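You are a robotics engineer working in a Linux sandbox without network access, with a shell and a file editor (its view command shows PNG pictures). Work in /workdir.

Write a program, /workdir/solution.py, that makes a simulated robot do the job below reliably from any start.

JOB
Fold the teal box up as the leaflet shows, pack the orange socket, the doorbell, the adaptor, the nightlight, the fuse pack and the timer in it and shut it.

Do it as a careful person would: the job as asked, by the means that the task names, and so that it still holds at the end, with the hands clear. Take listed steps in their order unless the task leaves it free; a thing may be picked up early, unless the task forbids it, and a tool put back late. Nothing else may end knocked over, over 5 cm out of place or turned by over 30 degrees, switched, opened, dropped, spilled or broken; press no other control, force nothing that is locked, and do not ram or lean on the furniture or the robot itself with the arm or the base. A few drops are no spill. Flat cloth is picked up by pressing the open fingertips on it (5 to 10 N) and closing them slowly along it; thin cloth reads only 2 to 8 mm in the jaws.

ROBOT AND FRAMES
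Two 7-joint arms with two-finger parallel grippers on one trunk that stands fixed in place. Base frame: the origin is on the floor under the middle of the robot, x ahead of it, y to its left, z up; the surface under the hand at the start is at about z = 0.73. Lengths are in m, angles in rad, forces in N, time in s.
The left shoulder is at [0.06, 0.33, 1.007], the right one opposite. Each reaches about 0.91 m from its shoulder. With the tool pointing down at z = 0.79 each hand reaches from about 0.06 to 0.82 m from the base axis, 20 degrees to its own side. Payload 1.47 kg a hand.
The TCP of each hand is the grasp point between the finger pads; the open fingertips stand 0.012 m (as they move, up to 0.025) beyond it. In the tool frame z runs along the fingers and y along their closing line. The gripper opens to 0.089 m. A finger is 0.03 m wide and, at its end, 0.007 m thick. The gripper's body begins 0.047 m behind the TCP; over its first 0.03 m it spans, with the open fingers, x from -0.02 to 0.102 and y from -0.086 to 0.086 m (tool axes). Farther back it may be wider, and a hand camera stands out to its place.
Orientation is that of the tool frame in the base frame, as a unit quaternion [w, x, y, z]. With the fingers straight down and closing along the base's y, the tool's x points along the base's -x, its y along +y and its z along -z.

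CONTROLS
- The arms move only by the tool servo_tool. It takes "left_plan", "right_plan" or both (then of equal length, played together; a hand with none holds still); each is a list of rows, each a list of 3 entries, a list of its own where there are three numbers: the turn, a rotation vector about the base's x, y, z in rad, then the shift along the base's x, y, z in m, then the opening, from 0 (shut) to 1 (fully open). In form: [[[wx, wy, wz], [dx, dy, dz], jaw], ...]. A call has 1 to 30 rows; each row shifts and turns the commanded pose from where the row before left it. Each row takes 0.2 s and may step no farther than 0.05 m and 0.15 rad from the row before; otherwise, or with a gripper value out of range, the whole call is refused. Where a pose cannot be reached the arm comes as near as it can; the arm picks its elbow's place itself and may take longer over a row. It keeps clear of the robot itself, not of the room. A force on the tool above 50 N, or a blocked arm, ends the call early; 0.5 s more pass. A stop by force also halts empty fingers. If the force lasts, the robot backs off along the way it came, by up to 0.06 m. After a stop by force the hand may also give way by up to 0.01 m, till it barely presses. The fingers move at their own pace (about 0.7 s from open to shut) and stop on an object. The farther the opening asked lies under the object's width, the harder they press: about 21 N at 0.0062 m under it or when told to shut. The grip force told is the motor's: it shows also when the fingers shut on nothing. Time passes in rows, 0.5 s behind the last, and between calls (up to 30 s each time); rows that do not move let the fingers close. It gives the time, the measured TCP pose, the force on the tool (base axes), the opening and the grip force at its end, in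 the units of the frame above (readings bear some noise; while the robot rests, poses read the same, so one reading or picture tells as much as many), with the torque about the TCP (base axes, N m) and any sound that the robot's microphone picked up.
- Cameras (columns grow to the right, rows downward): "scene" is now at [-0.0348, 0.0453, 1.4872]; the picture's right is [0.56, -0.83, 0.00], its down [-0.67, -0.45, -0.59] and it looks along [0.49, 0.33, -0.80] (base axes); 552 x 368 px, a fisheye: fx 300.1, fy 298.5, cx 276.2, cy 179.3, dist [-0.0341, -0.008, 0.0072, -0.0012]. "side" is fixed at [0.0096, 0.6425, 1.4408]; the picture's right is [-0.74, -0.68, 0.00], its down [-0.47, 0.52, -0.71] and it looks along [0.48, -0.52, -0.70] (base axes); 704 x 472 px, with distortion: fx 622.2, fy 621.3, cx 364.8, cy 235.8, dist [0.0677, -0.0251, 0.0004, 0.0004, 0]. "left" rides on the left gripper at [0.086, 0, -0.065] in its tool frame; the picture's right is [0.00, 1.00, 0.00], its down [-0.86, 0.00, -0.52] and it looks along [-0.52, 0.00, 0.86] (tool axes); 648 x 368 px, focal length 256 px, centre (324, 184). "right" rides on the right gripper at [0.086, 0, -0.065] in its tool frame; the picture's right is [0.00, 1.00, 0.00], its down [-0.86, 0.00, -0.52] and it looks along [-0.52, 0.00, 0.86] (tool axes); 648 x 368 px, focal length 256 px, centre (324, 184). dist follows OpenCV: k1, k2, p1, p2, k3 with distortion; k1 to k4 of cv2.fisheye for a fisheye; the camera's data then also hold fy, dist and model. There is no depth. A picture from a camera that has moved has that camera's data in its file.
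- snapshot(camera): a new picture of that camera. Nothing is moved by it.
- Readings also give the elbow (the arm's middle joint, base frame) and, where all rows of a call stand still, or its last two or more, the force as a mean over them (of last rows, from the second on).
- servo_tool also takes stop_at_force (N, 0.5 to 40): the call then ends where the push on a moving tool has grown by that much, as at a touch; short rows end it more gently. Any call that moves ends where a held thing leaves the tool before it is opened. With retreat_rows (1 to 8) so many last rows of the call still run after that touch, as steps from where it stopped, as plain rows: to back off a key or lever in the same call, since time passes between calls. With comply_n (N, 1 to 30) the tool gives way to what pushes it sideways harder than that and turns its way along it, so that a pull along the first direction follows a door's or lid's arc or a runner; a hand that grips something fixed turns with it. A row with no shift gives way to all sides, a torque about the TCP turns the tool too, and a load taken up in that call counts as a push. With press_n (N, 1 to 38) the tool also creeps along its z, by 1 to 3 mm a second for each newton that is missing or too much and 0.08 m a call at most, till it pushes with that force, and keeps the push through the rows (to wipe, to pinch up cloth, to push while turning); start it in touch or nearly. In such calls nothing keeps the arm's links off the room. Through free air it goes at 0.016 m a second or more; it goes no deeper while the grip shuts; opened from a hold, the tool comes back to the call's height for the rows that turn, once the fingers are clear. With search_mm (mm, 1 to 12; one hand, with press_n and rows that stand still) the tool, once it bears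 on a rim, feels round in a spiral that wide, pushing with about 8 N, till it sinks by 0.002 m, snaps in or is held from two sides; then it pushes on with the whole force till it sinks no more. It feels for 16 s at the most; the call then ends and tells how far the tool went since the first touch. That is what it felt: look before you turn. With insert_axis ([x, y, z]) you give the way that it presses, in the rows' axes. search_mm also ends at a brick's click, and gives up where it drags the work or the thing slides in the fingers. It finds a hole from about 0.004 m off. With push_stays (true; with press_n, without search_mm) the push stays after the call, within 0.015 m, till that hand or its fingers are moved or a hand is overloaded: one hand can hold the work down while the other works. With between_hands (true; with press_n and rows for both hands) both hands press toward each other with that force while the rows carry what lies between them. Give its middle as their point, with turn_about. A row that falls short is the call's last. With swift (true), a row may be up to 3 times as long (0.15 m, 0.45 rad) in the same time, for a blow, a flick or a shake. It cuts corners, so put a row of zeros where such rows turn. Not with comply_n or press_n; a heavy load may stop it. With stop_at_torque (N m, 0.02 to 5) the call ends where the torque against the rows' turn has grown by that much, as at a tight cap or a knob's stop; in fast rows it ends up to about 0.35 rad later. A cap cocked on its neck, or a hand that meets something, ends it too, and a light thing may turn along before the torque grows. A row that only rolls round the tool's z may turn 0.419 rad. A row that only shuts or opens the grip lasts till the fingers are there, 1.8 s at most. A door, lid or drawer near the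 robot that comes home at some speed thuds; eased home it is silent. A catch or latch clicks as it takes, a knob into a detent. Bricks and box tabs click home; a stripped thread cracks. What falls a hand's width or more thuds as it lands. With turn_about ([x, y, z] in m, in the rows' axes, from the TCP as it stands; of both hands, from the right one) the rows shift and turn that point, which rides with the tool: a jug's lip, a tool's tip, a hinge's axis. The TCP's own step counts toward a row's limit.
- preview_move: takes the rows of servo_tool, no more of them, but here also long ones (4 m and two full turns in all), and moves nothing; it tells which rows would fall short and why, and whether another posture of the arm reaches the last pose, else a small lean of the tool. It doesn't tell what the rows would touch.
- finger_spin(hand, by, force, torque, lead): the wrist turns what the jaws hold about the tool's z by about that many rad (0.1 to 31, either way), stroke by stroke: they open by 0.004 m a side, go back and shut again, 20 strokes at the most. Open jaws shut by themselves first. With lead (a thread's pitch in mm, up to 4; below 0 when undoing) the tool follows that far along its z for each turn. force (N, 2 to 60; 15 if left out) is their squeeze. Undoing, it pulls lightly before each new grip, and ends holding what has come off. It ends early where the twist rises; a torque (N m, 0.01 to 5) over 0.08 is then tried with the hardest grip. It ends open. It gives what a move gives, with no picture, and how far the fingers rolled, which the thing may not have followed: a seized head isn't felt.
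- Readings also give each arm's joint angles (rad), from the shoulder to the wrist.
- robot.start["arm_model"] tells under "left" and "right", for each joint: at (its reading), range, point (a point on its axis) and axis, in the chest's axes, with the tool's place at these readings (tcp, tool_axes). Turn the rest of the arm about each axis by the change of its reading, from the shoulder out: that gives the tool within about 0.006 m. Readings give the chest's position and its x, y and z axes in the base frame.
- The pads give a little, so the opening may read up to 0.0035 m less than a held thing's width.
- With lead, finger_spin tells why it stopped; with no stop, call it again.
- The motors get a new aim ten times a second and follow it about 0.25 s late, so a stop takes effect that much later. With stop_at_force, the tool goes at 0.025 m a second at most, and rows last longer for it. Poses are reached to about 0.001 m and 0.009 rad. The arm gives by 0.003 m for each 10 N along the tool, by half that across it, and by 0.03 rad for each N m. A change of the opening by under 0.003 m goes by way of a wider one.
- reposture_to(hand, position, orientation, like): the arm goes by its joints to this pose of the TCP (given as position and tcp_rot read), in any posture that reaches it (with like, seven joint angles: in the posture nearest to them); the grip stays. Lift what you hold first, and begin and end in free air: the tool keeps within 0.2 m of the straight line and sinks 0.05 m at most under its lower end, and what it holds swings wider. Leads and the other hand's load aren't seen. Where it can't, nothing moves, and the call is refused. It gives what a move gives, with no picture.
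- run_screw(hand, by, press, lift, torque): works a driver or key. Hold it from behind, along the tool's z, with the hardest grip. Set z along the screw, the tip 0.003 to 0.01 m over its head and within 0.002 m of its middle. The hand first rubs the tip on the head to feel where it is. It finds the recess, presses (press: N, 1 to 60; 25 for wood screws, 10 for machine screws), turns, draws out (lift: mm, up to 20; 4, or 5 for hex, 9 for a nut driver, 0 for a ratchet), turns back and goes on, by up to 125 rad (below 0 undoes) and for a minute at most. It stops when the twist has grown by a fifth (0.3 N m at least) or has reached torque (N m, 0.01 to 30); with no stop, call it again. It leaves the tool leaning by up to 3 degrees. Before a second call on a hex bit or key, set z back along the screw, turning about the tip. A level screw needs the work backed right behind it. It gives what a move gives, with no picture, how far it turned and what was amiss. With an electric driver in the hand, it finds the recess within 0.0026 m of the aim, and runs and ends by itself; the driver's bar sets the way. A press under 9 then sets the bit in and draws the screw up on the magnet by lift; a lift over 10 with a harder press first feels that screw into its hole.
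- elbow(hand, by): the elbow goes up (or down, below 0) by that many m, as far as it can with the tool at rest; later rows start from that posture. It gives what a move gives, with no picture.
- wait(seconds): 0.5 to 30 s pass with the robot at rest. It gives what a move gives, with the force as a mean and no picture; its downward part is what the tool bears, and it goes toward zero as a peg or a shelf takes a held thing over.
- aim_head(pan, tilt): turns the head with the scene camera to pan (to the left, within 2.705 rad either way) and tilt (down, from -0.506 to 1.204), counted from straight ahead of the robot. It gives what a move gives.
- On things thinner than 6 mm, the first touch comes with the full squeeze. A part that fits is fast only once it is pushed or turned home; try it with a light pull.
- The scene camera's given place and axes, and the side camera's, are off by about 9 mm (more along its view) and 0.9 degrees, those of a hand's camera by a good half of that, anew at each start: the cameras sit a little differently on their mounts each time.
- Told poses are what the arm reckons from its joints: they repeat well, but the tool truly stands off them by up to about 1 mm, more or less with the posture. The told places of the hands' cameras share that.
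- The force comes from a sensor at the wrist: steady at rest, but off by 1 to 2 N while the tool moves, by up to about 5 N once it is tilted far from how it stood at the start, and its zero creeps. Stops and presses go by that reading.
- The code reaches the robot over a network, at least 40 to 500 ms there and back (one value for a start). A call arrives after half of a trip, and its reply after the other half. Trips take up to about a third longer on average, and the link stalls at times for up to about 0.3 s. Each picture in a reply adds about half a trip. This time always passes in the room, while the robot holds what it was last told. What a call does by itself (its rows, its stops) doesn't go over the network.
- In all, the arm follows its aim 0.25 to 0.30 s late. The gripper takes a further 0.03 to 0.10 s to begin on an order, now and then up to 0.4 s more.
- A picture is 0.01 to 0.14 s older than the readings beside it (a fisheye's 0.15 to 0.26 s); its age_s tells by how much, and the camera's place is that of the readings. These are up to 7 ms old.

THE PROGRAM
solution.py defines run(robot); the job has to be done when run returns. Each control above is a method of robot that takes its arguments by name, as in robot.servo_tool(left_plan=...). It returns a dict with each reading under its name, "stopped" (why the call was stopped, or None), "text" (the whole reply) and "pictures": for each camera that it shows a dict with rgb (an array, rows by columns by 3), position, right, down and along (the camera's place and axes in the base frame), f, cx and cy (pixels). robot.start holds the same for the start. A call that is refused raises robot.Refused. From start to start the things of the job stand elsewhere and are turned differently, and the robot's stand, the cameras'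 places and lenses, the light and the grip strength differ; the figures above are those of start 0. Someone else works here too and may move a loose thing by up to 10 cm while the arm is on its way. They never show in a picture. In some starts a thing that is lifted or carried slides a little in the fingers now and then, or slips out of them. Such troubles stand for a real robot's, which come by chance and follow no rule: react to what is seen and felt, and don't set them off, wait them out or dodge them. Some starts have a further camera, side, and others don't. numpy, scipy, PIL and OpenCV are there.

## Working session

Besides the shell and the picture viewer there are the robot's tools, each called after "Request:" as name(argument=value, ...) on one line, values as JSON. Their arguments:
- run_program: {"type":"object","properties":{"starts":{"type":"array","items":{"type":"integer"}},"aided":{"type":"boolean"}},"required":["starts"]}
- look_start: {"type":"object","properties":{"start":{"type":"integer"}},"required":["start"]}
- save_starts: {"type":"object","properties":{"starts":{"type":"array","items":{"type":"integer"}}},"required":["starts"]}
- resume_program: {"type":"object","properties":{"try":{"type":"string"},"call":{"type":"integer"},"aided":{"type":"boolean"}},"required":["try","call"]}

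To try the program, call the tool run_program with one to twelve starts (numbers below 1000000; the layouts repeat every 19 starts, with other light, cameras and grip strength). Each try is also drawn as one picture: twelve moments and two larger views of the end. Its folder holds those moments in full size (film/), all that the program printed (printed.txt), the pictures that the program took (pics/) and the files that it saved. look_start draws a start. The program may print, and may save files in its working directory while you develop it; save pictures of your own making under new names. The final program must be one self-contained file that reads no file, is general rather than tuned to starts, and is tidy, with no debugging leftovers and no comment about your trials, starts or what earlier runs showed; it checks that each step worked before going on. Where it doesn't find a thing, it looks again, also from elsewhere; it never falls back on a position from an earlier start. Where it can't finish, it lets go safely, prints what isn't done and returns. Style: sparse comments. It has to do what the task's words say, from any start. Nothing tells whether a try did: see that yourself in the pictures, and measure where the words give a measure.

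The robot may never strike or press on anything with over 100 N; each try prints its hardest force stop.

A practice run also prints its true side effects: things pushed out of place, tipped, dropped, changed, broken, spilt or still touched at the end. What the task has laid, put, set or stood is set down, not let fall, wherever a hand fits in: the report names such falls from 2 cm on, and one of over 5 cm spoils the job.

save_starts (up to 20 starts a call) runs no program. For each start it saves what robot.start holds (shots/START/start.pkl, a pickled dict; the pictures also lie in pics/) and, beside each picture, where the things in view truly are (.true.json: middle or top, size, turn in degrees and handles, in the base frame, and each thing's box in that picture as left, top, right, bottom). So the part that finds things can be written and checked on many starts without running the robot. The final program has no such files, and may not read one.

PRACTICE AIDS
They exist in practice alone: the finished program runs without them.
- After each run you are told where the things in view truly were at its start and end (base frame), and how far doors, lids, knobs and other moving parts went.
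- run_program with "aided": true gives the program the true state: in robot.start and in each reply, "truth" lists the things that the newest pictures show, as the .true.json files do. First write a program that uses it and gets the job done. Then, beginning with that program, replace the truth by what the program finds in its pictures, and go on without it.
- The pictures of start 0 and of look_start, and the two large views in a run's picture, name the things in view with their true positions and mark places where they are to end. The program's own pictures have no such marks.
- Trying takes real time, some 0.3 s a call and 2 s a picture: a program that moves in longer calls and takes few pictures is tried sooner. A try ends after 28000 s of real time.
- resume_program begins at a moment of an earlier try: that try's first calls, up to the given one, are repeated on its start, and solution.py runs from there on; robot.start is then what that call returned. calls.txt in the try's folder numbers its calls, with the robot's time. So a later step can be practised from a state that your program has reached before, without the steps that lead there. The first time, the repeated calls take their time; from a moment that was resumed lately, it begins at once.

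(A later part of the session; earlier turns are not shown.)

```bash
cd /workdir && cat dev/core.py
```

```text
import re
from collections import namedtuple
from contextlib import suppress
from functools import cached_property, partial
from itertools import product

import cv2
import numpy as np
from scipy.linalg import block_diag
from scipy.optimize import least_squares
from scipy.spatial import KDTree
from scipy.spatial.transform import Rotation

HANDS = ('left', 'right')
SIDE = {'left': 1, 'right': -1}
FULL_GAP = 88.8
TABLE = 0.73
CARD, UPPER_LAYER = 3, 24

Pose = namedtuple('Pose', 'p axes gap')


class Failed(Exception):
    pass


class Slipped(Failed):
    pass


def sin(a):
    return np.sin(np.radians(a))


def cos(a):
    return np.cos(np.radians(a))


def turn(x=0., y=0., z=0.):
    return Rotation.from_rotvec(np.radians([x, y, z])).as_matrix()


def aim(az, lean_x=0., lean_y=0.):
    """Axes of a hand that points down, its camera at azimuth az, its wrist leaning along x and y."""
    return turn(-lean_y, lean_x) @ turn(z=az) @ np.diag([1., -1., -1.])


def tip_depth(gap):
    """How far the fingertips stand beyond the TCP, in mm."""
    return np.sqrt(55 ** 2 - (gap / 2 - 8.9) ** 2) - 30


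class Frame:
    """A frame whose own coordinates are in mm."""

    def __init__(self, origin, axes):
        self.origin, self.axes = np.array(origin, float), axes

    @classmethod
    def on_table(cls, x, y, yaw):
        return cls((x, y, TABLE), turn(z=yaw))

    @property
    def yaw(self):
        return np.degrees(np.arctan2(self.axes[1, 0], self.axes[0, 0]))

    def point(self, p):
        return self.origin + np.asarray(p, float) @ self.axes.T / 1000

    def local(self, p):
        return (np.asarray(p) - self.origin) @ self.axes * 1000

    def sub(self, p, axes=np.eye(3)):
        return Frame(self.point(p), self.axes @ axes)

    def carried(self, old, new):
        """This frame after it has ridden with another from `old` to `new`."""
        return new.sub(old.local(self.origin), old.axes.T @ self.axes)

    def swung(self, p, axes):
        """This frame, turned about its point p."""
        return self.sub(p, axes).sub(-np.asarray(p, float))

    def pose(self, p, axes, gap=0., at=(0, 0, 0), grip=False):
        """The pose that has the point `at` of the hand, counted from the middle of its fingertips, at p."""
        axes = self.axes @ axes
        off = np.array([at[0], at[1], at[2] + tip_depth(gap)]) / 1000
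        return Pose(self.point(p) - axes @ off, axes, 0. if grip else gap)


def raised(pose, by):
    return pose._replace(p=pose.p + (0, 0, by / 1000))


def drawn_back(pose, by):
    return pose._replace(p=pose.p - pose.axes[:, 2] * by / 1000)


def wrist_of(hand, pose):
    """The wrist's place, counted from the shoulder."""
    return pose.p - 0.247 * pose.axes[:, 2] - (0.06, 0.33 * SIDE[hand], 1.007)


def within_reach(hand, pose):
    wrist = wrist_of(hand, pose)
    axial, radial = wrist @ pose.axes[:, 2], np.linalg.norm(np.cross(wrist, pose.axes[:, 2]))
    twist = angles_of(hand, pose)[0] - np.degrees(np.arctan2(wrist[1], wrist[0]))
    return np.hypot(axial, radial - 0.076) < 0.63 and np.linalg.norm(wrist) > 0.24 and abs(twist) < 150


def clearance(pose, points):
    """Roughly how far the nearest of the points is from the hand, in mm."""
    x, y, z = Frame(pose.p, pose.axes).local(points).T
    behind = tip_depth(pose.gap) - z
    finger = pose.gap / 2 + 7 + 0.44 * np.maximum(behind, 0)
    parts = ((0, 16, finger, 0, 71), (0, 30, 60 + pose.gap / 3, 66, 130), (55, 52, 40, 68, 120), (0, 50, 50, 120, 320))
    return min(np.maximum.reduce([abs(x - middle) - deep, abs(y) - wide, start - behind, behind - end]).min()
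               for middle, deep, wide, start, end in parts)


def angles_of(hand, pose, twist=0.):
    """Inverse of aim, with the azimuth on the turn that is nearest to this twist of the wrist."""
    up = -pose.axes[:, 2]
    flat = np.hypot(up[0], up[1])
    lean = up[:2] / max(flat, 1e-9) * np.degrees(np.arctan2(flat, up[2]))
    x = turn(-lean[1], lean[0]).T @ pose.axes[:, 0]
    wrist = wrist_of(hand, pose)
    middle = np.degrees(np.arctan2(wrist[1], wrist[0])) + twist
    az = (np.degrees(np.arctan2(x[1], x[0])) - middle + 180) % 360 - 180 + middle
    return np.array([az, *lean])


class Arms:
    def __init__(self, robot):
        self.robot, self.state, self.clicks = robot, robot.start, 0
        self.at, self.held = {}, {}
        for hand in HANDS:
            self.at[hand] = self.measured(hand)

    def call(self, control, **arguments):
        try:
            reply = getattr(self.robot, control)(**arguments)
        except self.robot.Refused as refusal:
            raise Failed(f'a call was refused: {refusal}') from None
        self.clicks += ' '.join(re.findall(r'heard: (.*)', reply['text'])).count('click')
        if control != 'snapshot':
            self.state = reply
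        return reply

    def measured(self, hand):
        w, x, y, z = self.state[hand + '_tcp_rot']
        gap = self.at[hand].gap if hand in self.at else min(self.gap(hand), FULL_GAP)
        return Pose(np.array(self.state[hand + '_position']), Rotation.from_quat([x, y, z, w]).as_matrix(), gap)

    def gap(self, hand):
        return self.state[hand + '_finger_gap'] * 1000

    def force(self, hand):
        return np.array(self.state[hand + '_ft_force'])

    def shifted(self, hand, by=(0, 0, 0), gap=None):
        now = self.at[hand]
        return Pose(now.p + np.asarray(by) / 1000, now.axes, now.gap if gap is None else gap)

    def spread(self, ways, step):
        """The poses of each row. Ways of equal length keep in step."""
        legs = {}
        for hand, way in ways.items():
            way = [way] if isinstance(way, Pose) else list(way)
            ends = [self.at[hand]] + way
            twist = SIDE[hand] * np.degrees(self.state[hand + '_joint angles'][6]) / 2
            turns = [angles_of(hand, self.at[hand], twist)] + [angles_of(hand, pose) for pose in way]
            legs[hand] = [(a.p, b.p, s, t, b.gap) for a, b, s, t in zip(ends, ends[1:], turns, turns[1:])]
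        counts = {hand: [int(np.ceil(max(1, np.linalg.norm(q - p) * 1000 / step,
                                         (abs(t[0] - s[0]) + np.linalg.norm((t - s)[1:])) / 8.1) - 1e-6))
                         for p, q, s, t, _ in leg] for hand, leg in legs.items()}
        if len({len(c) for c in counts.values()}) == 1:
            counts = dict.fromkeys(counts, np.max(list(counts.values()), axis=0))
        return {hand: [Pose(p + (q - p) * k / n, aim(*(s + (t - s) * k / n)), gap)
                       for (p, q, s, t, gap), n in zip(leg, counts[hand]) for k in range(1, n + 1)]
                for hand, leg in legs.items()}

    def rows(self, hand, poses):
        return [[Rotation.from_matrix(b.axes @ a.axes.T).as_rotvec().tolist(), (b.p - a.p).tolist(),
                 float(np.clip(b.gap / FULL_GAP, 0, 1))] for a, b in zip([self.at[hand]] + poses, poses)]

    def raise_elbow(self, hand):
        """Rolling a hand drags its elbow aside, till in the end a joint runs out."""
        _, pitch, swivel = np.degrees(self.state[hand + '_joint angles'][:3])
        if abs(swivel) > 20 and abs(pitch) > 8:
            self.call('elbow', hand=hand, by=0.3)

    def swing(self, hand, pose, like):
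        """Goes by the joints to a posture like this one, on ways where rows would flip the wrist over."""
        turned = np.roll(Rotation.from_matrix(pose.axes).as_quat(), 1)
        with suppress(Failed):
            self.call('reposture_to', hand=hand, position=pose.p.tolist(), orientation=turned.tolist(),
                      like=np.radians(like).tolist())
        self.at[hand] = self.measured(hand)

    def move(self, step=40., rest=1, in_air=False, **options):
        """Follows the ways given as left= and right=. Tells whether a touch ended the move."""
        ways = {hand: options.pop(hand) for hand in HANDS if hand in options}
        todo = self.spread(ways, step)
        length = max(map(len, todo.values())) + rest
        todo = {hand: poses + poses[-1:] * (length - len(poses)) for hand, poses in todo.items()}
        hitches, count = 0, 15 if in_air else 30
        while any(todo.values()):
            self.call('servo_tool', **{hand + '_plan': self.rows(hand, poses[:count]) for hand, poses in todo.items()},
                      **options)
            text, stopped = self.state['text'], self.state['stopped']
            row = re.search(r'stopped in row (\d+)', text)
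            done = int(row.group(1)) if stopped and row else count
            for hand, poses in todo.items():
                self.at[hand] = poses[:done][-1]
                if stopped or hand + ' hand out of reach' in text:
                    self.at[hand] = self.measured(hand)
            self.mind_holds()
            if stopped and 'held thing' in text and hitches < 12:
                hitches += 1
                todo = self.spread({hand: poses[max(done - 2, 0):] or poses[-1:] for hand, poses in todo.items()}, 48)
                length = max(map(len, todo.values()))
                todo = {hand: poses + poses[-1:] * (length - len(poses)) for hand, poses in todo.items()}
                continue
            if stopped and 'stop_at_force' in options and 'as much as was asked' in text:
                return True
            if stopped:
                raise Failed('a move was stopped: ' + str(stopped))
            for hand, poses in todo.items():
                if np.linalg.norm(self.at[hand].p - poses[:count][-1].p) > 0.004:
                    raise Failed(f'the {hand} hand cannot reach its place')
            todo = {hand: poses[count:] for hand, poses in todo.items()}
            for hand in todo if in_air else ():
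                self.raise_elbow(hand)
        return False

    def grasps(self, hand, least, most):
        """Whether the shut jaws hold something of such a width. If so, notes that and where it was taken."""
        if least < self.gap(hand) < most:
            self.held[hand] = self.at[hand]._replace(gap=self.gap(hand))
        return hand in self.held

    def mind_holds(self):
        for hand, taken in list(self.held.items()):
            if self.at[hand].gap or self.gap(hand) < taken.gap / 2:
                del self.held[hand]
                if not self.at[hand].gap:
                    raise Slipped(f'the {hand} hand has lost its hold')

    def both(self, way, **options):
        """Moves both hands; `way` gives each its way from its side, 1 for the left and -1 for the right."""
        return self.move(left=way(1), right=way(-1), **options)

    def travel(self, **ways):
        """A move through free air, after which the hands' places are reckoned anew."""
        self.move(rest=2, in_air=True, **ways)
        self.at.update({hand: self.measured(hand) for hand in ways})

    def lifted(self, hand, height):
        """The pose straight above the present one with the TCP at least that high over the table."""
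        return raised(self.at[hand], max(0, height - (self.at[hand].p[2] - TABLE) * 1000))

    def jaws(self, rest=2, **gaps):
        self.move(rest=rest, **{hand: self.shifted(hand, gap=gap) for hand, gap in gaps.items()})

    def wait(self, seconds):
        self.call('wait', seconds=seconds)
```

```bash
cd /workdir && cat dev/see.py dev/things.py dev/table.py
```

```text
def sample(image, uv):
    flat = uv.reshape(-1, 2).astype(np.float32)
    rows = np.resize(flat, (len(flat) // 1024 + 1, 1024, 2))
    values = cv2.remap(image, rows, None, cv2.INTER_LINEAR)
    return values.reshape(-1)[:len(flat)].reshape(uv.shape[:-1])


def unit(v):
    return v / (np.linalg.norm(v, axis=-1, keepdims=True) + 1e-12)


def disc(size):
    return cv2.getStructuringElement(cv2.MORPH_ELLIPSE, (size, size))


class Mounts:
    """Corrections to the told places of both hand cameras, in mm and degrees, and the weight they have so far."""

    def __init__(self, values=(0,) * 12):
        self.values, self.weight = np.array(values, float), np.diag(1 / np.array([6, 6, 10, 0.6, 0.6, 0.6] * 2))


class View:
    """A hand camera's picture."""

    def __init__(self, hand, picture, corrections):
        self.hand, self.f, self.centre = hand, picture['f'], np.array([picture['cx'], picture['cy']]) - 0.5
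        self.told = Frame(picture['position'], np.stack([picture[k] for k in ('right', 'down', 'along')], 1))
        self.remount(corrections)
        self.rgb = cv2.GaussianBlur(picture['rgb'].astype(np.float32), (0, 0), 0.6)
        r, g, b = cv2.split(self.rgb)
        self.green = g - r
        self.teal = np.minimum(g - r, 2 * (1.25 * g - b)) / (g + r + 12)
        dark = (self.rgb.max(2) < 62) & (self.teal < 0.08)
        thick = cv2.morphologyEx(dark.astype(np.uint8), cv2.MORPH_OPEN, disc(9))
        self.clear = cv2.erode(1 - thick, disc(9), borderValue=0).astype(np.float32)

    def remount(self, corrections):
        shift, angles = corrections.reshape(2, 2, 3)[HANDS.index(self.hand)]
        self.eye = self.told.sub(shift, turn(*angles))

    def pixels(self, points):
        p = self.eye.local(points)
        return self.centre + self.f * p[..., :2] / np.maximum(p[..., 2:], 1)

    @cached_property
    def colours(self):
        """A map for each colour, above 0 where it shows, judged against the table top nearby."""
        r, g, b = cv2.split(self.rgb)
        hue = (g - b) / np.maximum(r - b, 1)
        brown = (r - b) / (r + b + 20) * (hue > 0.15) * (hue < 0.52)
        usual = np.median(self.rgb[brown > 0.22], 0) if np.sum(brown > 0.22) > 2000 else (165., 102., 66.)
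        woody = (brown > 0.4 * (usual[0] - usual[2]) / (usual[0] + usual[2] + 20)) & (r - b > 35)
        wood = np.where(woody[..., None], self.rgb, usual)[4::8, 4::8].astype(np.uint8)
        r0, g0, b0 = cv2.split(cv2.resize(cv2.medianBlur(wood, 25).astype(np.float32), r.shape[::-1]))
        warm = (r + g - 2 * b) / (r + g + b + 90) * (r0 + g0 + b0 + 90) / (r0 + g0 - 2 * b0)
        red = (r - g) / (r + g + 16)
        rosy = np.minimum.reduce([2 * (0.15 - hue), (r - g - 40) / 60, 2 * (g / (r + 1) - 0.42)])
        cold = np.maximum(np.minimum(0.5 - warm, 4 * (0.08 - self.teal)), rosy)
        blue = np.minimum(b - r - 25, b - 1.2 * g) / 100
        dull = np.minimum.reduce([cold, 4 * (0.125 - red), -blue])
        vivid = np.minimum((r - g) / (r0 - g0), (r - b) / (r0 - b0))
        orange = np.minimum.reduce([vivid - np.interp(r / r0, [1.15, 1.45], [1.22, 0.85]), r / r0 - 0.9, 3 * (0.56 - hue)])
        glaring = np.minimum.reduce([(r - 246) / 20, (r - b - 125) / 100, 3 * (0.62 - hue)])
        yellow = np.minimum.reduce([3 * (hue - 0.57), (r - b - 42) / 50, red * 10 + 0.4])
        pale = np.minimum.reduce([(r - 232) / 40, 5 * (0.095 - red), np.maximum(r - b - 42, -2) / 50])
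        maps = dict(cold=cold, blue=blue, orange=np.minimum(np.maximum(orange, glaring), 3 * hue),
                    yellow=np.maximum(yellow, pale),
                    pink=np.minimum.reduce([cold, 5 * (red + 1.5 * (b - g) / (r + g + 16) - 0.07), r / r0 - 0.8]),
                    white=np.minimum.reduce([dull, g / g0 - 1.45]),
                    grey=np.minimum(dull, r / r0 - 0.55),
                    black=np.minimum.reduce([cold, 0.78 - r / r0, -blue]),
                    gold=np.minimum.reduce([3 * (hue - 0.52), 3 * ((r - b) / (r + b + 20) - 0.11),
                                            np.maximum(r / r0 - 0.9, hue - 0.72)]))
        maps['wood'] = np.minimum.reduce([warm - 0.4, 3 * (0.56 - hue), (r - b - 25) / 50, -maps['orange']])
        return {name: level.astype(np.float32) for name, level in maps.items()}

    def vote(self, colour, points):
        """1 where the colour shows, -1 where it doesn't, 0 beyond the picture."""
        return np.clip(8 * sample(self.colours[colour], self.pixels(points)), -1, 1)

    def edges(self, uv, outward, reach, of_card):
        """How far along `outward` the card ends, or else the colour changes; nan where it doesn't."""
        steps = np.arange(-reach - 2, reach + 2.1, 0.5)
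        line = uv[:, None] + outward[:, None] * steps[:, None]
        if of_card:
            green, teal = sample(self.green, line), sample(self.teal, line) > 0.12
            drop = np.roll(green, 1, 1) - np.roll(green, -1, 1)
            peak = np.roll(teal, 4, 1) & ~(np.roll(teal, -2, 1) & np.roll(teal, -4, 1)) & (drop > 0)
        else:
            rgb = np.stack([sample(channel, line) for channel in cv2.split(self.rgb)], -1)
            drop = np.linalg.norm(np.roll(rgb, 1, 1) - np.roll(rgb, -1, 1), axis=2)
            peak = drop > 8
        peak &= (drop >= np.roll(drop, 1, 1)) & (drop > np.roll(drop, -1, 1)) & (np.abs(steps) <= reach)
        best = np.argmax(peak * drop / (1 + (steps / reach) ** 2 * 2), 1)
        k = np.arange(len(uv))
        before, top, after = (drop[k, np.clip(best + d, 0, len(steps) - 1)] for d in (-1, 0, 1))
        offset = steps[best] + 0.25 * (after - before) / np.maximum(2 * top - before - after, 1e-6)
        return np.where(peak.any(1), offset, np.nan)


def mirrored(half):
    return half + [(-u, v) for u, v in half[::-1]]


def panels():
    """name: (parent, direction in which it leaves its hinge, outline on the flat blank from the hinge on)"""
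    table = {'base': (None, None, mirrored([(91.5, -74), (91.5, 74.5)])),
             'front': ('base', (0, 1), mirrored([(92.8, 74.5), (92.8, 123.5)])),
             'top': ('front', (0, 1), mirrored([(88.7, 123.5), (88.7, 129.5)])),
             'inner': ('top', (0, 1), mirrored([(88.7, 129.5), (85.7, 176.5)])),
             'back': ('base', (0, -1), mirrored([(90.7, -74), (90.7, -123)])),
             'lid': ('back', (0, -1), mirrored([(87, -123), (87, -261.6)])),
             'flap': ('lid', (0, -1), mirrored([(82, -261.6), (70, -301.6)]))}
    wing = [(0, 7), (9, 9), (16, 14), (23, 21), (32, 34), (40.5, 52), (40.5, 116), (0, 131.5)]
    for su in (1, -1):
        table['side', su] = 'base', (su, 0), [(su * u, v) for u, v in ((91.5, -71), (140, -71), (140, 71), (91.5, 71))]
        table['wing', su] = 'lid', (su, 0), [(su * (87 + r), -123 - s) for r, s in wing]
        for sv, tip in ((1, 130.2), (-1, 127.3)):
            outline = (95, 71), (95, tip), (128.7, tip), (138.2, tip - 20), (138.2, 71)
            table['ear', su, sv] = ('side', su), (0, sv), [(su * u, sv * v) for u, v in outline]
    return table


class Panel:
    def __init__(self, name, parent, away, outline):
        self.parent, self.corners = parent, np.array(outline, float)
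        self.hinge = np.array([*outline[0], 1.5])
        self.axis = np.array([away[1], -away[0], 0.]) if parent else None
        sides = np.roll(self.corners, -1, 0) - self.corners
        self.normals = unit(sides[:, ::-1] * (1, -1))
        self.normals *= np.sign(np.sum(self.normals * (self.corners - self.corners.mean(0)), 1))[:, None]
        self.bounds = np.sum(self.normals * self.corners, 1)
        rim = [(*(corner + side * t), 1.5, *normal, 0)
               for corner, side, normal, length in zip(self.corners, sides, self.normals, np.linalg.norm(sides, axis=1))
               for t in np.linspace(0, 1, int(length / 5) + 2)[1:-1]]
        self.rim, self.out = np.array(rim)[:, :3], np.array(rim)[:, 3:]
        if name == 'inner':
            self.rim[(self.out[:, 1] > 0.9) & (abs(abs(self.rim[:, 0]) - 49.5) < 16.5), 1] += 3
        grid = np.mgrid[-135:136:18, -297:176:18].reshape(2, -1).T
        self.spots = np.array([(*p, 1.5) for p in grid[self.holds(grid, 3)]]).reshape(-1, 3)

    def holds(self, points, margin=0.):
        return np.all(points[:, :2] @ self.normals.T <= self.bounds - margin, 1)


PANELS = {name: Panel(name, *rest) for name, rest in panels().items()}
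for _panel in PANELS.values():
    _beyond = _panel.rim + 0.4 * _panel.out
    _panel.cut = ~np.any([other.holds(_beyond) for other in PANELS.values()], 0)


class Card:
    """The box at some stage of folding: the frame of its base and the angle of each panel to its parent."""

    def __init__(self, box, angles=None):
        self.box, self.angles = box, {**dict.fromkeys(PANELS, 0.), **(angles or {})}
        self.frames = {}
        for name, panel in PANELS.items():
            parent = self.frames.get(panel.parent, box)
            angle = self.angles[name]
            self.frames[name] = parent.swung(panel.hinge, turn(*panel.axis * angle)) if angle else parent

    def bent(self, angles):
        return Card(self.box, {**self.angles, **angles})

    def moved(self, u, v, yaw):
        return Card(self.box.sub((u, v, 0), turn(z=yaw)), self.angles)

    def hits(self, eye, points):
        """Where each ray from the eye first meets a panel, as a share of the way to its point."""
        first = np.full(len(points), np.inf)
        for name, frame in self.frames.items():
            start = frame.local(eye)
            ray = frame.local(points) - start
            t = ((3 if start[2] > 1.5 else 0) - start[2]) / np.where(ray[:, 2] == 0, 1e-9, ray[:, 2])
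            met = (t > 0) & (t < first) & PANELS[name].holds(start + t[:, None] * ray)
            first[met] = t[met]
        return first

    def outline(self, view):
        """The rim points at which teal should end in this view: panel, place on it, pixel and way out."""
        eye, parts = view.eye.origin, []
        for index, (name, frame) in enumerate(self.frames.items()):
            panel, seen_from = PANELS[name], frame.local(eye)
            lit = panel.cut & (np.sum(unit(seen_from - panel.rim) * panel.out, 1) > 0.35)
            for near, chosen in ((1, slice(None)), (-1, lit)):
                face = np.array([0, 0, near * np.sign(seen_from[2] - 1.5) * 1.5])
                rim, out, strip = panel.rim[chosen] + face, panel.out[chosen], lit[chosen]
                teal = rim + np.where(strip[:, None], 1.5 * face - 2.5 * near * out, -4 * out)
                probes = np.stack([rim, rim + np.cross(out, (0, 0, 1)), teal, rim + 2.5 * out, rim - face], 1)
                parts.append((np.full(len(rim), index), rim, strip, frame.point(probes)))
        owner, rim, strip, probes = (np.concatenate(part) for part in zip(*parts))
        uv, ahead, inner = (view.pixels(probes[:, k]) for k in range(3))
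        outward = unit((ahead - uv)[:, ::-1] * (1, -1))
        depth = np.sum((uv - inner) * outward, 1)
        outward *= np.sign(depth)[:, None]
        on_rim, teal, beyond, middle = (self.hits(eye, probes[:, k]) for k in (0, 2, 3, 4))
        used = (abs(depth) > 1.2) & (sample(view.clear, uv) > 0.9) & (on_rim > 0.99) & np.isfinite(teal)
        used &= np.where(strip, middle > 0.995, np.isinf(beyond) & (teal > 0.995))
        return owner[used], rim[used], uv[used], outward[used]

    def places(self, owner, rim):
        frames = list(self.frames.values())
        origins, axes = np.array([f.origin for f in frames]), np.array([f.axes for f in frames])
        return origins[owner] + np.einsum('nij,nj->ni', axes[owner], rim) / 1000

    def match(self, view, reach):
        owner, rim, uv, outward = self.outline(view)
        if not len(owner):
            return owner, rim, uv, outward, np.zeros(0)
        return owner, rim, uv, outward, view.edges(uv, outward, reach, True)

    def support(self, views, names=PANELS, reach=2):
        """How many of the expected rim points of these panels are seen, and how many are expected."""
        wanted = [list(PANELS).index(name) for name in names]
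        offsets = np.concatenate([m[4][np.isin(m[0], wanted)] for m in (self.match(v, reach) for v in views)])
        return np.sum(np.isfinite(offsets)), len(offsets)

    def merit(self, views, names=PANELS, reach=2):
        seen, expected = self.support(views, names, reach)
        return seen - 0.5 * expected

    def share_seen(self, views, least=50):
        seen, expected = self.support(views)
        return seen / max(expected, least)

    def fitted(self, views, free=(), mounts=None, reaches=(10, 5, 3)):
        """Fits the place and the angles named in `free`, and improves the cameras' mounts if they are given."""
        def build(x):
            for view in views if mounts else ():
                view.remount(x[-12:])
            return self.moved(*x[:3]).bent(dict(zip(free, x[3:])))

        def errors(x):
            card = build(x)
            off = np.concatenate([np.sum((view.pixels(card.places(owner, rim)) - uv) * outward, 1) - offset
                                  for view, (owner, rim, uv, outward, offset) in zip(views, matches)])
            return np.append(np.sign(off) * np.sqrt(np.log1p((4 * off / reach) ** 2)) * reach / 4, weight @ (x - first))

        first, weight = np.array([0., 0, 0, *(self.angles[name] for name in free)]), np.diag([0.02] * 3 + [0.25] * len(free))
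        if mounts:
            first, weight = np.append(first, mounts.values), block_diag(weight, mounts.weight)
        x = first
        for reach in reaches:
            card = build(x)
            matches = [[part[np.isfinite(m[4])] for part in m] for m in (card.match(view, reach) for view in views)]
            fit = least_squares(errors, x, max_nfev=12, ftol=1e-4, x_scale='jac')
            x = fit.x
        if mounts:
            mounts.values, mounts.weight = x[-12:], np.linalg.qr(fit.jac, mode='r')[-12:, -12:]
        return build(x)

    def scanned(self, views, name, angles):
        """The card as it is, or with this panel at one of the angles, whichever the views bear out best."""
        family = [name]
        for other, panel in PANELS.items():
            family += [other] if panel.parent in family else []
        return max([self.bent({name: angle}) for angle in angles] + [self], key=lambda card: card.merit(views, family, 3))

    def refined(self, views, scans, loose):
        card = self.fitted(views, reaches=(5,))
        for name, angles in scans.items():
            card = card.scanned(views, name, angles)
        free = [name for name in PANELS if name in scans or name in loose and card.angles[name]]
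        return card.fitted(views, free, reaches=(6, 3, 2))

    def lid_searched(self, views):
        """The card with the back wall and the lid at whatever angles the views bear out best."""
        options = (self.bent({'back': back, 'lid': lid}) for back in range(0, 91, 9) for lid in range(-8, 97, 4))
        return max(options, key=lambda card: card.merit(views, reach=4)).fitted(views, ['back', 'lid'], reaches=(8, 4))

    def searched(self, views, span, swing):
        """The place within span mm and swing degrees at which the card covers the teal in the views best."""
        faces = np.concatenate([self.frames[name].point(panel.spots) for name, panel in PANELS.items()])
        around = np.concatenate([self.frames[name].point((panel.rim + 9 * panel.out)[::2])
                                 for name, panel in PANELS.items()])
        shifts = np.mgrid[-span:span:17j, -span:span:17j, 0:1].reshape(3, -1).T
        yaws, best = np.linspace(-swing, swing, 2 * int(swing / 6 + 3) + 1), []
        sets = []
        for view in views:
            ring = around[np.isinf(self.hits(view.eye.origin, around))]
            signs = np.concatenate([np.ones(len(faces)), -np.ones(len(ring))])
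            level = np.clip((view.teal - 0.12) * 10, -1, 1) * view.clear
            sets.append((view, self.box.local(np.concatenate([faces, ring])), signs, cv2.blur(level, (5, 5))))
        for yaw in yaws:
            merit = sum(sample(level, view.pixels(self.box.point(points @ turn(z=yaw).T + shifts[:, None]))) @ signs
                        for view, points, signs, level in sets)
            best.append((merit.max(), *shifts[merit.argmax(), :2], yaw))
        return self.moved(*max(best)[1:])


def likeliest(pairs):
    return max(pairs, key=lambda pair: pair[0])


class Thing:
    """A block that lies flat. Its frame is under the middle of its body, with x along it, toward any pins."""

    def __init__(self, size, fillet, tint, patches=None, pins=0, flat=True):
        self.length, self.width, self.height = self.size = size
        self.fillet, self.tint, self.pins, self.flat = fillet, tint, pins, flat
        patches = patches or (lambda x, y: tint)
        half = np.array([self.length, self.width, 0]) / 2
        top = np.mgrid[-1:1:9j, -1:1:7j, 0:1].reshape(3, -1).T * (half - 3.5) + (0, 0, self.height)
        shades = np.array([patches(*p[:2]) for p in top])
        self.patches = {colour: top[shades == colour] for colour in sorted(set(shades)) if colour}
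        self.mark = patches(self.length / 4, 0)
        rim = [(*(out * half + t * side), *out) for way, side in (np.eye(3)[[0, 1]], np.eye(3)[[1, 0]])
               for out in (way, -way) for t in np.linspace(-1, 1, 12) * (side @ half - 5)]
        self.rim, self.out = np.array(rim)[:, :3], np.array(rim)[:, 3:]
        ends = [(self.length / 2 + x, y, 12) for x in np.linspace(0, pins, 4) for y in (-10, 0, 10)]
        self.shell = np.vstack([self.rim + (0, 0, self.height), ends])
        self.top = top

    def face_down(self):
        return Thing(self.size, self.fillet, self.tint, None, self.pins)

    def toppled(self, length, width):
        """A rough block for the thing when it stands on its side or leans on something."""
        return Thing((length, width, 38), 0, self.tint, flat=False)

    def beside(self, frame, points):
        """How far outside the thing's outline each point is, seen from above."""
        x, y, _ = np.moveaxis(frame.local(points), -1, 0)
        return np.minimum(np.maximum(abs(x) - self.length / 2, abs(y) - self.width / 2),
                          np.maximum(abs(x - self.pins) - self.length / 2, abs(y) - 12))

    def contour(self, eye, beyond=0.):
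        """The outline as seen from these places in the thing's frame: the foot of near sides, the top of far ones."""
        look = eye[..., None, :] - self.rim - (0, 0, self.height / 2)
        slope = np.arctan2(np.sum(look * self.out, -1), look[..., 2])[..., None]
        z = np.where(slope > 0, self.fillet, self.height - self.fillet) - self.fillet * np.sin(slope)
        return self.rim + (beyond + self.fillet * (np.cos(slope) - 1)) * self.out + z * (0, 0, 1)

    def merit(self, view, origins, axes):
        """How well the colours bear out the thing at each of these places; 1 at best."""
        def placed(points):
            return origins[:, None] + points @ axes.T / 1000
        top = np.concatenate([view.vote(colour, placed(points)) for colour, points in self.patches.items()], 1)
        around = view.vote(self.tint, placed(self.contour((view.eye.origin - origins) @ axes * 1000, 4)))
        return 0.6 * top.mean(1) - 0.4 * around.mean(1)

    def worth(self, view, frame):
        return self.merit(view, frame.origin[None], frame.axes)[0]

    def pin_merit(self, view, frame):
        pins = np.array([[(self.length / 2 + x, y + dy, 10) for dy in (-2, -1, 0, 1, 2)]
                         for x in (6, 9, 12, 15) for y in (-9.5, 9.5)])
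        between = np.array([(self.length / 2 + x, 0, 10) for x in (6, 9, 12, 15)])
        return (view.vote('gold', frame.point(pins)).max(1).mean() - view.vote('gold', frame.point(between)).mean()) / 2

    def fitted(self, view, frame):
        """The frame that fits the edges, and the share of them that is seen."""
        def errors(x):
            moved = frame.sub((*x[:2], 0), turn(z=x[2]))
            return np.append((np.sum((view.pixels(moved.point(rim)) - uv) * outward, 1) - offset)[seen], x / 20)

        for millimetres in (4, 2.5, 1.5):
            rim = self.contour(frame.local(view.eye.origin))
            near = rim[:, 2] < self.height / 2
            brow = self.rim - 0.3 * self.fillet * self.out + (0, 0, self.height - 0.3 * self.fillet)
            rim, out = np.vstack([rim, brow[near]]), np.vstack([self.out, self.out[near]])
            uv, ahead, outer = (view.pixels(frame.point(rim + d)) for d in (0, np.cross(out, (0, 0, 1)), out))
            outward = unit((ahead - uv)[:, ::-1] * (1, -1))
            reach = max(1.5, round(2 * millimetres * np.median(abs(np.sum((outer - uv) * outward, 1)))) / 2)
            offset = view.edges(uv, outward, reach, False)
            seen = np.isfinite(offset)
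            x = least_squares(errors, np.zeros(3), loss='cauchy', f_scale=reach / 3, max_nfev=10).x
            frame = frame.sub((*x[:2], 0), turn(z=x[2]))
        return frame, seen.mean()

    def near(self, view, point):
        """The best place for the thing around this point, and its merit."""
        frame = Frame(point, np.eye(3))
        for span, yaws, slack in ((16, np.arange(0, 360, 12), 0), (4, np.arange(-12, 13, 3), 0.02)):
            origins = frame.origin + np.mgrid[-span:span:9j, -span:span:9j, 0:1].reshape(3, -1).T / 1000
            merits = np.array([self.merit(view, origins, turn(z=frame.yaw + yaw)) for yaw in yaws])
            if merits.max() < 0.2:
                return 0., None
            turned, shifted = np.argwhere(merits >= merits.max() - slack)[:None if slack else 1].T
            frame = Frame(origins[shifted].mean(0), turn(z=frame.yaw + yaws[turned].mean()))
        frame, seen = self.fitted(view, frame)
        if self.pins:
            turned = [frame.sub((0, 0, 0), turn(z=angle)) for angle in (0, 90, 180, 270)]
            frame, seen = self.fitted(view, max(turned, key=lambda f: self.worth(view, f) + self.pin_merit(view, f)))
        return 0.7 * self.worth(view, frame) + 0.3 * seen, frame

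    def find(self, view, allowed):
        """The likeliest place of the thing in this view among the points that `allowed` accepts, and its merit."""
        grid = np.mgrid[0.1:0.9:0.004, -0.6:0.7:0.004, 0:1].transpose(1, 2, 3, 0)[:, :, 0] + (0, 0, TABLE)
        marked = np.maximum(view.vote(self.mark, grid + (0, 0, self.height / 1000)), 0)
        peaks = (cv2.blur(marked, (6, 6)) - cv2.blur(marked, (30, 30))) * allowed(grid)
        found = [(0., None)]
        while len(found) < 9 and peaks.max() > 0.25 and found[-1][0] < 0.93:
            i, j = np.unravel_index(peaks.argmax(), peaks.shape)
            blob = np.zeros(peaks.shape, bool)
            blob[max(i - 12, 0):i + 13, max(j - 12, 0):j + 13] = True
            found.append(self.near(view, grid[blob & (peaks > 0.6 * peaks[i, j])].mean(0)))
            peaks[blob] = 0
        return likeliest(found)

    def blot(self, view, point, allowed):
        """The toppled block and its frame for the patch of the thing's tint nearest to this point, if there is one."""
        grid = Frame(point, np.eye(3)).point(np.mgrid[-104:105:2, -104:105:2, 22:23].transpose(1, 2, 3, 0)[:, :, 0])
        vote = view.vote(self.tint, grid)
        mask = cv2.morphologyEx(((vote > 0) & allowed(grid)).astype(np.uint8), cv2.MORPH_OPEN, disc(5))
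        count, labels = cv2.connectedComponents(mask)
        cut_off = labels[cv2.erode((vote != 0).astype(np.uint8), disc(5), borderValue=0) == 0]
        ranked = [(-99, None)]
        for label in set(range(1, count)) - set(cut_off):
            spots = grid[labels == label][:, :2] * 1000
            middle, sides, yaw = cv2.minAreaRect(spots.astype(np.float32))
            if 70 < len(spots) and max(sides) < 1.3 * np.linalg.norm(self.size) and min(sides) < 70:
                frame = Frame((*np.divide(middle, 1000), point[2]), turn(z=yaw + 90 * (sides[1] > sides[0])))
                merit = min(len(spots), 250) / 5 - np.linalg.norm(middle - point[:2] * 1000)
                ranked.append((merit, (self.toppled(max(sides), min(sides)), frame)))
        return likeliest(ranked)[1]


def dial(x, y):
    return 'blue' if 8 < np.hypot(x, y) < 16 else 'grey' if np.hypot(x, y) > 22 else ''


THINGS = {
    'nightlight': Thing((42, 36, 20), 2.5, 'cold', lambda x, y: 'pink' if x > 3 else 'white' if x < -3 else '', 18),
    'orange socket': Thing((90, 37, 21), 3, 'orange'),
    'doorbell': Thing((68, 30, 18), 3, 'cold', lambda x, y: 'white' if x > -5 or abs(y) > 10 else ''),
    'fuse pack': Thing((50, 34, 20), 0, 'yellow'),
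    'adaptor': Thing((36, 34, 20), 3, 'cold', lambda x, y: 'black', 18),
    'timer': Thing((44, 44, 18), 3, 'cold', dial, 18)}


PLAN = np.mgrid[0.1:0.95:0.005, -0.55:0.6:0.005, 0:1].transpose(1, 2, 3, 0)[:, :, 0] + (0, 0, TABLE)


class Table:
    """The bare table top on PLAN, its near edge, and the leaflet that stands at the back of it."""

    def __init__(self, views, card):
        votes = np.array([view.vote('wood', PLAN) * sample(view.clear, view.pixels(PLAN)) for view in views])
        covered = np.isfinite(card.hits(card.box.point((0, 0, 1e4)), PLAN.reshape(-1, 3))).reshape(PLAN.shape[:2])
        self.bare = cv2.morphologyEx(((votes.max(0) > 0) | covered).astype(np.uint8), cv2.MORPH_CLOSE, disc(3))
        x, y = PLAN[:, 0, 0], PLAN[0, :, 1]
        self.edge = np.median(x[cv2.morphologyEx(self.bare, cv2.MORPH_OPEN, disc(5)).argmax(0)][abs(y - 0.1) < 0.35])
        paper = (votes.min(0) < 0) & (self.bare == 0) & (x > self.edge + 0.2)[:, None]
        paper = cv2.morphologyEx(paper.astype(np.uint8), cv2.MORPH_OPEN, disc(13))
        foot = np.where(paper.any(0) & (y > -0.4), x[paper.argmax(0)] - 0.0025, np.inf)
        lines = [(at, slope) for at in np.arange(self.edge + 0.23, 0.93, 0.003) for slope in np.arange(-0.5, 0.5, 0.02)]
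        on = max((abs(at + slope * y - foot) < 0.006 for at, slope in lines), key=np.sum)
        if on.sum() < 30:
            raise Failed('the leaflet was not found')
        on &= abs(y - np.median(y[on])) < 0.3
        self.line = np.polyfit(y[on], foot[on], 1)
        left = y[np.flatnonzero(np.convolve(on, np.ones(9), 'same') > 6).max()] + 0.035
        across, up = np.mgrid[left:left - 0.47:-0.01, 0:0.28:0.01].reshape(2, -1)
        self.leaflet = np.stack([self.foot(across) + 0.42 * up, across, TABLE + up], 1)

    def foot(self, y):
        return np.polyval(self.line, y)


def folding_place(table):
    x = min(max(0.45, table.edge + 0.16), table.foot(np.array([0, 0.1])).min() - 0.205)
    return Frame.on_table(x, 0, 0)


def packing_place(table):
    x = min(0.38, table.foot(np.array([-0.17, 0.15])).min() - 0.235)
    return Frame.on_table(max(x, table.edge + 0.078), 0, 90)
```

```bash
cd /workdir && cat dev/work.py dev/main.py
```

```text
def over(x, y, height, az):
    return Pose(np.array([x, y, TABLE + height / 1000]), aim(az), 0.)


class Job(Arms):
    """The arms, and what is known of the cameras, the table, the box and the things."""

    def __init__(self, robot):
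        super().__init__(robot)
        self.mounts, self.card, self.table = Mounts(), None, None
        self.things, self.places, self.fallen, self.packed = dict(THINGS), {}, set(), []

    @property
    def box(self):
        return self.card.box

    def view(self, hand):
        return View(hand, self.call('snapshot', camera=hand)['pictures'][hand], self.mounts.values)

    def travel(self, **ways):
        """Bends the ways round the leaflet."""
        def drawn_in(pose):
            while clearance(pose, self.table.leaflet) < 3:
                pose = pose._replace(p=pose.p - (0.004, 0, 0))
            return pose
        hand_full = any(hand in self.held for hand in ways)
        if self.table:
            ways = {hand: [drawn_in(pose) for pose in way[:-1]] + way[-1:]
                    for hand, way in self.spread(ways, 22 if hand_full else 36).items()}
        super().travel(**ways)

    def views_from(self, **ways):
        self.travel(**ways)
        return [self.view(hand) for hand in ways]

    def survey(self):
        """Finds the blank, calibrates the cameras on it, and finds the table's bounds and the things."""
        views = self.views_from(left=over(0.40, 0.22, 270, -170), right=over(0.40, -0.17, 270, 179))
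        views += self.views_from(left=over(0.50, 0.22, 290, 0), right=over(0.50, -0.17, 290, 0))
        for attempt in range(3):
            card = Card(Frame.on_table(0.45, -0.1, 0)).searched(views, 170, 180).searched(views, 24, 6)
            x, y = np.clip(card.box.origin[:2] - (0.03, 0), (0.36, -0.22), (0.48, 0.05))
            views += self.views_from(left=over(x, y + 0.12, 170 + 30 * attempt, 80),
                                     right=over(x, y - 0.2, 170 + 30 * attempt, -80))
            mounts = Mounts()
            self.card = card.fitted(views, mounts=mounts, reaches=(14, 8, 4, 2))
            if self.card.share_seen(views, 500) > 0.6:
                break
        else:
            raise Failed('the flat box was not found')
        views += self.views_from(**{hand: Frame.on_table(x, y, 0).pose((0, 125 * s, 115), aim(-90 * s, 0, 38 * s))
                                    for hand, s in SIDE.items()})
        self.mounts = Mounts(mounts.values)
        self.card = self.card.fitted(views, mounts=self.mounts, reaches=(4, 3, 2))
        self.table = Table(views, self.card)
        for name in THINGS:
            if not self.spot(name, views):
                self.search(name)

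    def surveyed(self):
        return len(self.places) == len(THINGS)

    def in_tray(self, point):
        u, v, _ = self.box.local(point)
        return self.card.angles['front'] > 45 and abs(u) < 90 and abs(v) < 72

    def through_wall(self, points):
        u, v, _ = self.box.local(points).T
        return max(abs(u).max() - 90, v.max() - 66) > 2.5

    def way_to(self, pose, height):
        """A way for the left hand, at least that high. It enters and leaves the tray clear of the lid."""
        def gate(like, level):
            return like._replace(p=np.append(self.box.point((185, 20, 0))[:2], level.p[2]))
        inside = self.in_tray(self.at['left'].p)
        start = self.lifted('left', max(height, 100 * inside))
        if inside == self.in_tray(pose.p):
            return [start, pose]
        return [start, gate(start, start), pose] if inside else [start, gate(pose, start), gate(pose, pose), pose]

    def room_around(self, name, points):
        """How far each point is from the nearest of the other things, seen from above."""
        return np.min([self.things[other].beside(frame, points) for other, frame in self.places.items() if other != name], 0)

    def sighting(self, name, thing, view, allowed):
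        """A thing may lie on the card or on others; in the tray it is partly hidden by the walls."""
        merit, frame = thing.find(view, allowed)
        inside = frame and self.in_tray(frame.origin)
        if not (inside or frame and name in self.fallen):
            return merit, frame
        back, found = view.eye.origin - frame.point((0, 0, thing.height)), [(0., None)]
        for level in (CARD * inside, UPPER_LAYER):
            merit, place = thing.near(view, frame.origin + back / back[2] * level / 1000)
            if place and not (inside and self.through_wall(place.point(thing.rim))):
                borne = self.room_around(name, place.origin) < 5
                found.append((merit + 0.15 * inside - 0.15 * (borne != (level > CARD)), place))
        return likeliest(found)

    def on_table(self, points):
        x, y = points[..., 0], points[..., 1]
        return (x > self.table.edge - 0.03) & ((x < self.table.foot(y)) | (y > self.table.leaflet[0, 1] - 0.05))

    def unclaimed(self, name, view, points):
        """Whether no other thing of the same tint shows at these points."""
        eye, free = view.eye.origin, np.ones(points.shape[:-1], bool)
        for other, frame in self.places.items():
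            thing = self.things[other]
            for z in (0, 0.5, 1) if other != name and thing.tint == THINGS[name].tint else ():
                level = frame.origin[2] + z * thing.height / 1000
                met = eye + (points - eye) * (level - eye[2]) / (points[..., 2:] - eye[2])
                free &= thing.beside(frame, met) > 2
        return free

    def spot(self, name, views, close=False):
        """Looks for the thing in these views, if `close` only around its last place, and notes where it is."""
        def allowed(points):
            return self.on_table(points) & (not close or np.linalg.norm(points - last.origin, axis=-1) < 0.15)

        def alone(points):
            return allowed(points) & self.unclaimed(name, views[0], points)
        last, fallen, thing = self.places.get(name), name in self.fallen, THINGS[name]
        merit, frame = likeliest(self.sighting(name, thing, view, allowed) for view in views)
        if fallen and close and merit < 0.83:
            plain = self.sighting(name, thing.face_down(), views[0], alone)
            if plain[0] > merit and alone(plain[1].point([(0, 0, thing.height)])).all():
                thing, (merit, frame) = thing.face_down(), plain
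        if merit > 0.6 and last:
            stayed = np.linalg.norm(frame.origin - last.origin) < 0.008 and abs(cos(frame.yaw - last.yaw)) > cos(8)
            crowded = self.room_around(name, frame.point(thing.rim)).min() < 5
            merit += 0.2 if stayed and self.things[name].flat else 0.06 * crowded
        if merit < 0.83:
            blot = fallen and close and thing.blot(views[0], last.origin, alone)
            if not blot:
                return False
            thing, frame = blot
        self.things[name], self.places[name] = thing, frame
        return True

    def neighbours(self, name):
        """The thing itself and the loose things close to it, with their distances."""
        apart = {other: np.linalg.norm(frame.origin - self.places[name].origin) for other, frame in self.places.items()}
        return {other: distance for other, distance in apart.items() if distance < 0.085 and other not in self.packed}

    def spot_from(self, name, way):
        """Looks from the end of this way at the thing's last place; what lies beside it may have moved too."""
        views = self.views_from(left=way)
        for other in self.neighbours(name):
            if other != name:
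                self.spot(other, views)
        return self.spot(name, views, close=True)

    def search(self, name):
        for x, y, height, az in ((0.45, 0.3, 220, -140), (0.45, 0.1, 250, -170), (0.5, 0.3, 250, 0), (0.45, 0.4, 200, 80),
                                 (0.42, 0.1, 250, -90), (0.6, 0.35, 320, 0), (0.56, 0.1, 320, -60), (0.38, 0.05, 220, 80)):
            if self.spot(name, self.views_from(left=[self.lifted('left', height), over(x, y, height, az)])):
                return
        raise Failed(f'the {name} was not found')

    def look_again(self, name):
        """Looks down on the thing's last place from several sides, and then everywhere."""
        x, y, _ = self.places[name].origin
        self.move(left=self.lifted('left', 100), step=15, rest=0)
        az = angles_of('left', self.at['left'])[0]
        for turned in (0, 70, 140)[:1 + 2 * (name in self.fallen)]:
            pose = over(x, y, 150, az - np.copysign(turned, az + 20))._replace(gap=FULL_GAP)
            if within_reach('left', pose) and self.spot_from(name, pose):
                return
        self.search(name)

    def settle(self, card):
        self.places.update({name: self.places[name].carried(self.box, card.box) for name in self.packed})
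        self.card = card

    def measure(self, scans, loose=(), states=(), views=None):
        """Fits the box to pictures from both hands, as it last was and in each of the `states`, and keeps the best.
        `scans` gives the angles that some panels may stand at; the `loose` ones may have moved a little."""
        def best(cards):
            return max(cards, key=lambda card: card.merit(views))
        views = views or [self.view(hand) for hand in HANDS]
        guesses, fits = [self.card.bent(state) for state in states] + [self.card], []
        for span, swing in ((0, 0), (24, 6), (120, 60)):
            found = [card.searched(views, span, swing).searched(views, 16, 4) if span else card for card in guesses]
            box = best(card.fitted(views, reaches=(10, 5)) for card in found).box
            fits.append(best(Card(box, card.angles).refined(views, scans, loose) for card in guesses))
            if fits[-1].share_seen(views) > 0.6:
                break
        card = best(fits)
        if card.angles['back'] and card.share_seen(views) < 0.8:
            card = best([card, card.lid_searched(views).refined(views, scans, loose)])
        if card.share_seen(views) < 0.45:
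            raise Failed('the box was lost from sight')
        bent = [name for name in PANELS if card.angles[name] and name not in ('top', 'inner')]
        self.settle(card.fitted(views, bent, self.mounts if card.share_seen(views) > 0.6 else None, (3, 2)))
        return self.card.angles

    def look(self, poses, scans, loose=(), states=()):
        """Takes the hands up and apart to these poses, and measures the box from there, or else from higher up."""
        def measured_from(up):
            ways = {}
            for hand, pose in poses.items():
                above, pose = self.lifted(hand, 130), raised(pose, up)
                ways[hand] = [above, above._replace(p=np.append(pose.p[:2], max(pose.p[2], above.p[2]))), pose]
            self.travel(**ways)
            return self.measure(scans, loose, states)
        for up in (0, 60):
            with suppress(Failed):
                return measured_from(up)
        return measured_from(120)

    def put_back(self, hand):
        """Lets go of what the hand holds where it was taken."""
        taken = self.held[hand]
        pose, is_card = taken._replace(gap=0.), taken.gap < 15
        if not is_card:
            self.travel(left=self.way_to(raised(pose, 65), 70))
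        self.move(**{hand: pose}, stop_at_force=8 if is_card else 5)
        self.jaws(**{hand: taken.gap + 6})

    def let_go(self):
        """Sets down what is held, and takes the hands up."""
        for hand in HANDS[::-1]:
            with suppress(Failed):
                if hand in self.held:
                    self.put_back(hand)
            with suppress(Failed):
                self.jaws(**{hand: min(self.gap(hand) + 8, FULL_GAP)})
                self.move(**{hand: drawn_back(self.at[hand], 45)}, step=10)
                self.move(**{hand: self.lifted(hand, 180)}, step=20)


STEPS = (('look over the table', Job.survey, Job.surveyed),
         ('clear a space', clear_space, space_cleared),
         ('slide the blank there', slide_blank, blank_placed),
         ('lift the side walls', lift_sides, partial(sides_stand, usual=18, least=11)),
         ('fold the side walls up', fold_sides, partial(sides_stand, usual=81, least=68)),
         *((f'fold the {end} ear on the {side} side in', partial(fold_ear, su=su, sv=sv), partial(ear_in, su=su, sv=sv))
           for end, sv in (('front', 1), ('back', -1)) for side, su in (('far', 1), ('near', -1))),
         ('fold and lock the front wall', fold_front, front_locked),
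         ('fold the back wall up', fold_back, back_up),
         ('fold the wings of the lid', fold_wings, wings_in),
         ('fold the flap', fold_flap, flap_in),
         ('turn the box', turn_box, box_turned),
         ('pack the things', pack_all, all_packed),
         ('lower the lid', lower_lid, partial(lid_beyond, least=135)),
         ('tuck the flap in', tuck_flap, partial(lid_beyond, least=174)))


def carry_out(job, name, act, check):
    for attempt in range(4):
        try:
            act(job)
        except Failed as trouble:
            print(f'Trouble while trying to {name}: {trouble}')
            job.let_go()
        if check(job):
            return
    raise Failed(f'four attempts to {name} have failed')


def run(robot):
    job = Job(robot)
    for done, step in enumerate(STEPS):
        try:
            carry_out(job, *step)
        except Failed as trouble:
            job.let_go()
            print(f'Stopped: {trouble}. Not done: ' + ', '.join(name for name, *_ in STEPS[done:]))
            return
    print('The box is folded, packed and shut.')
```

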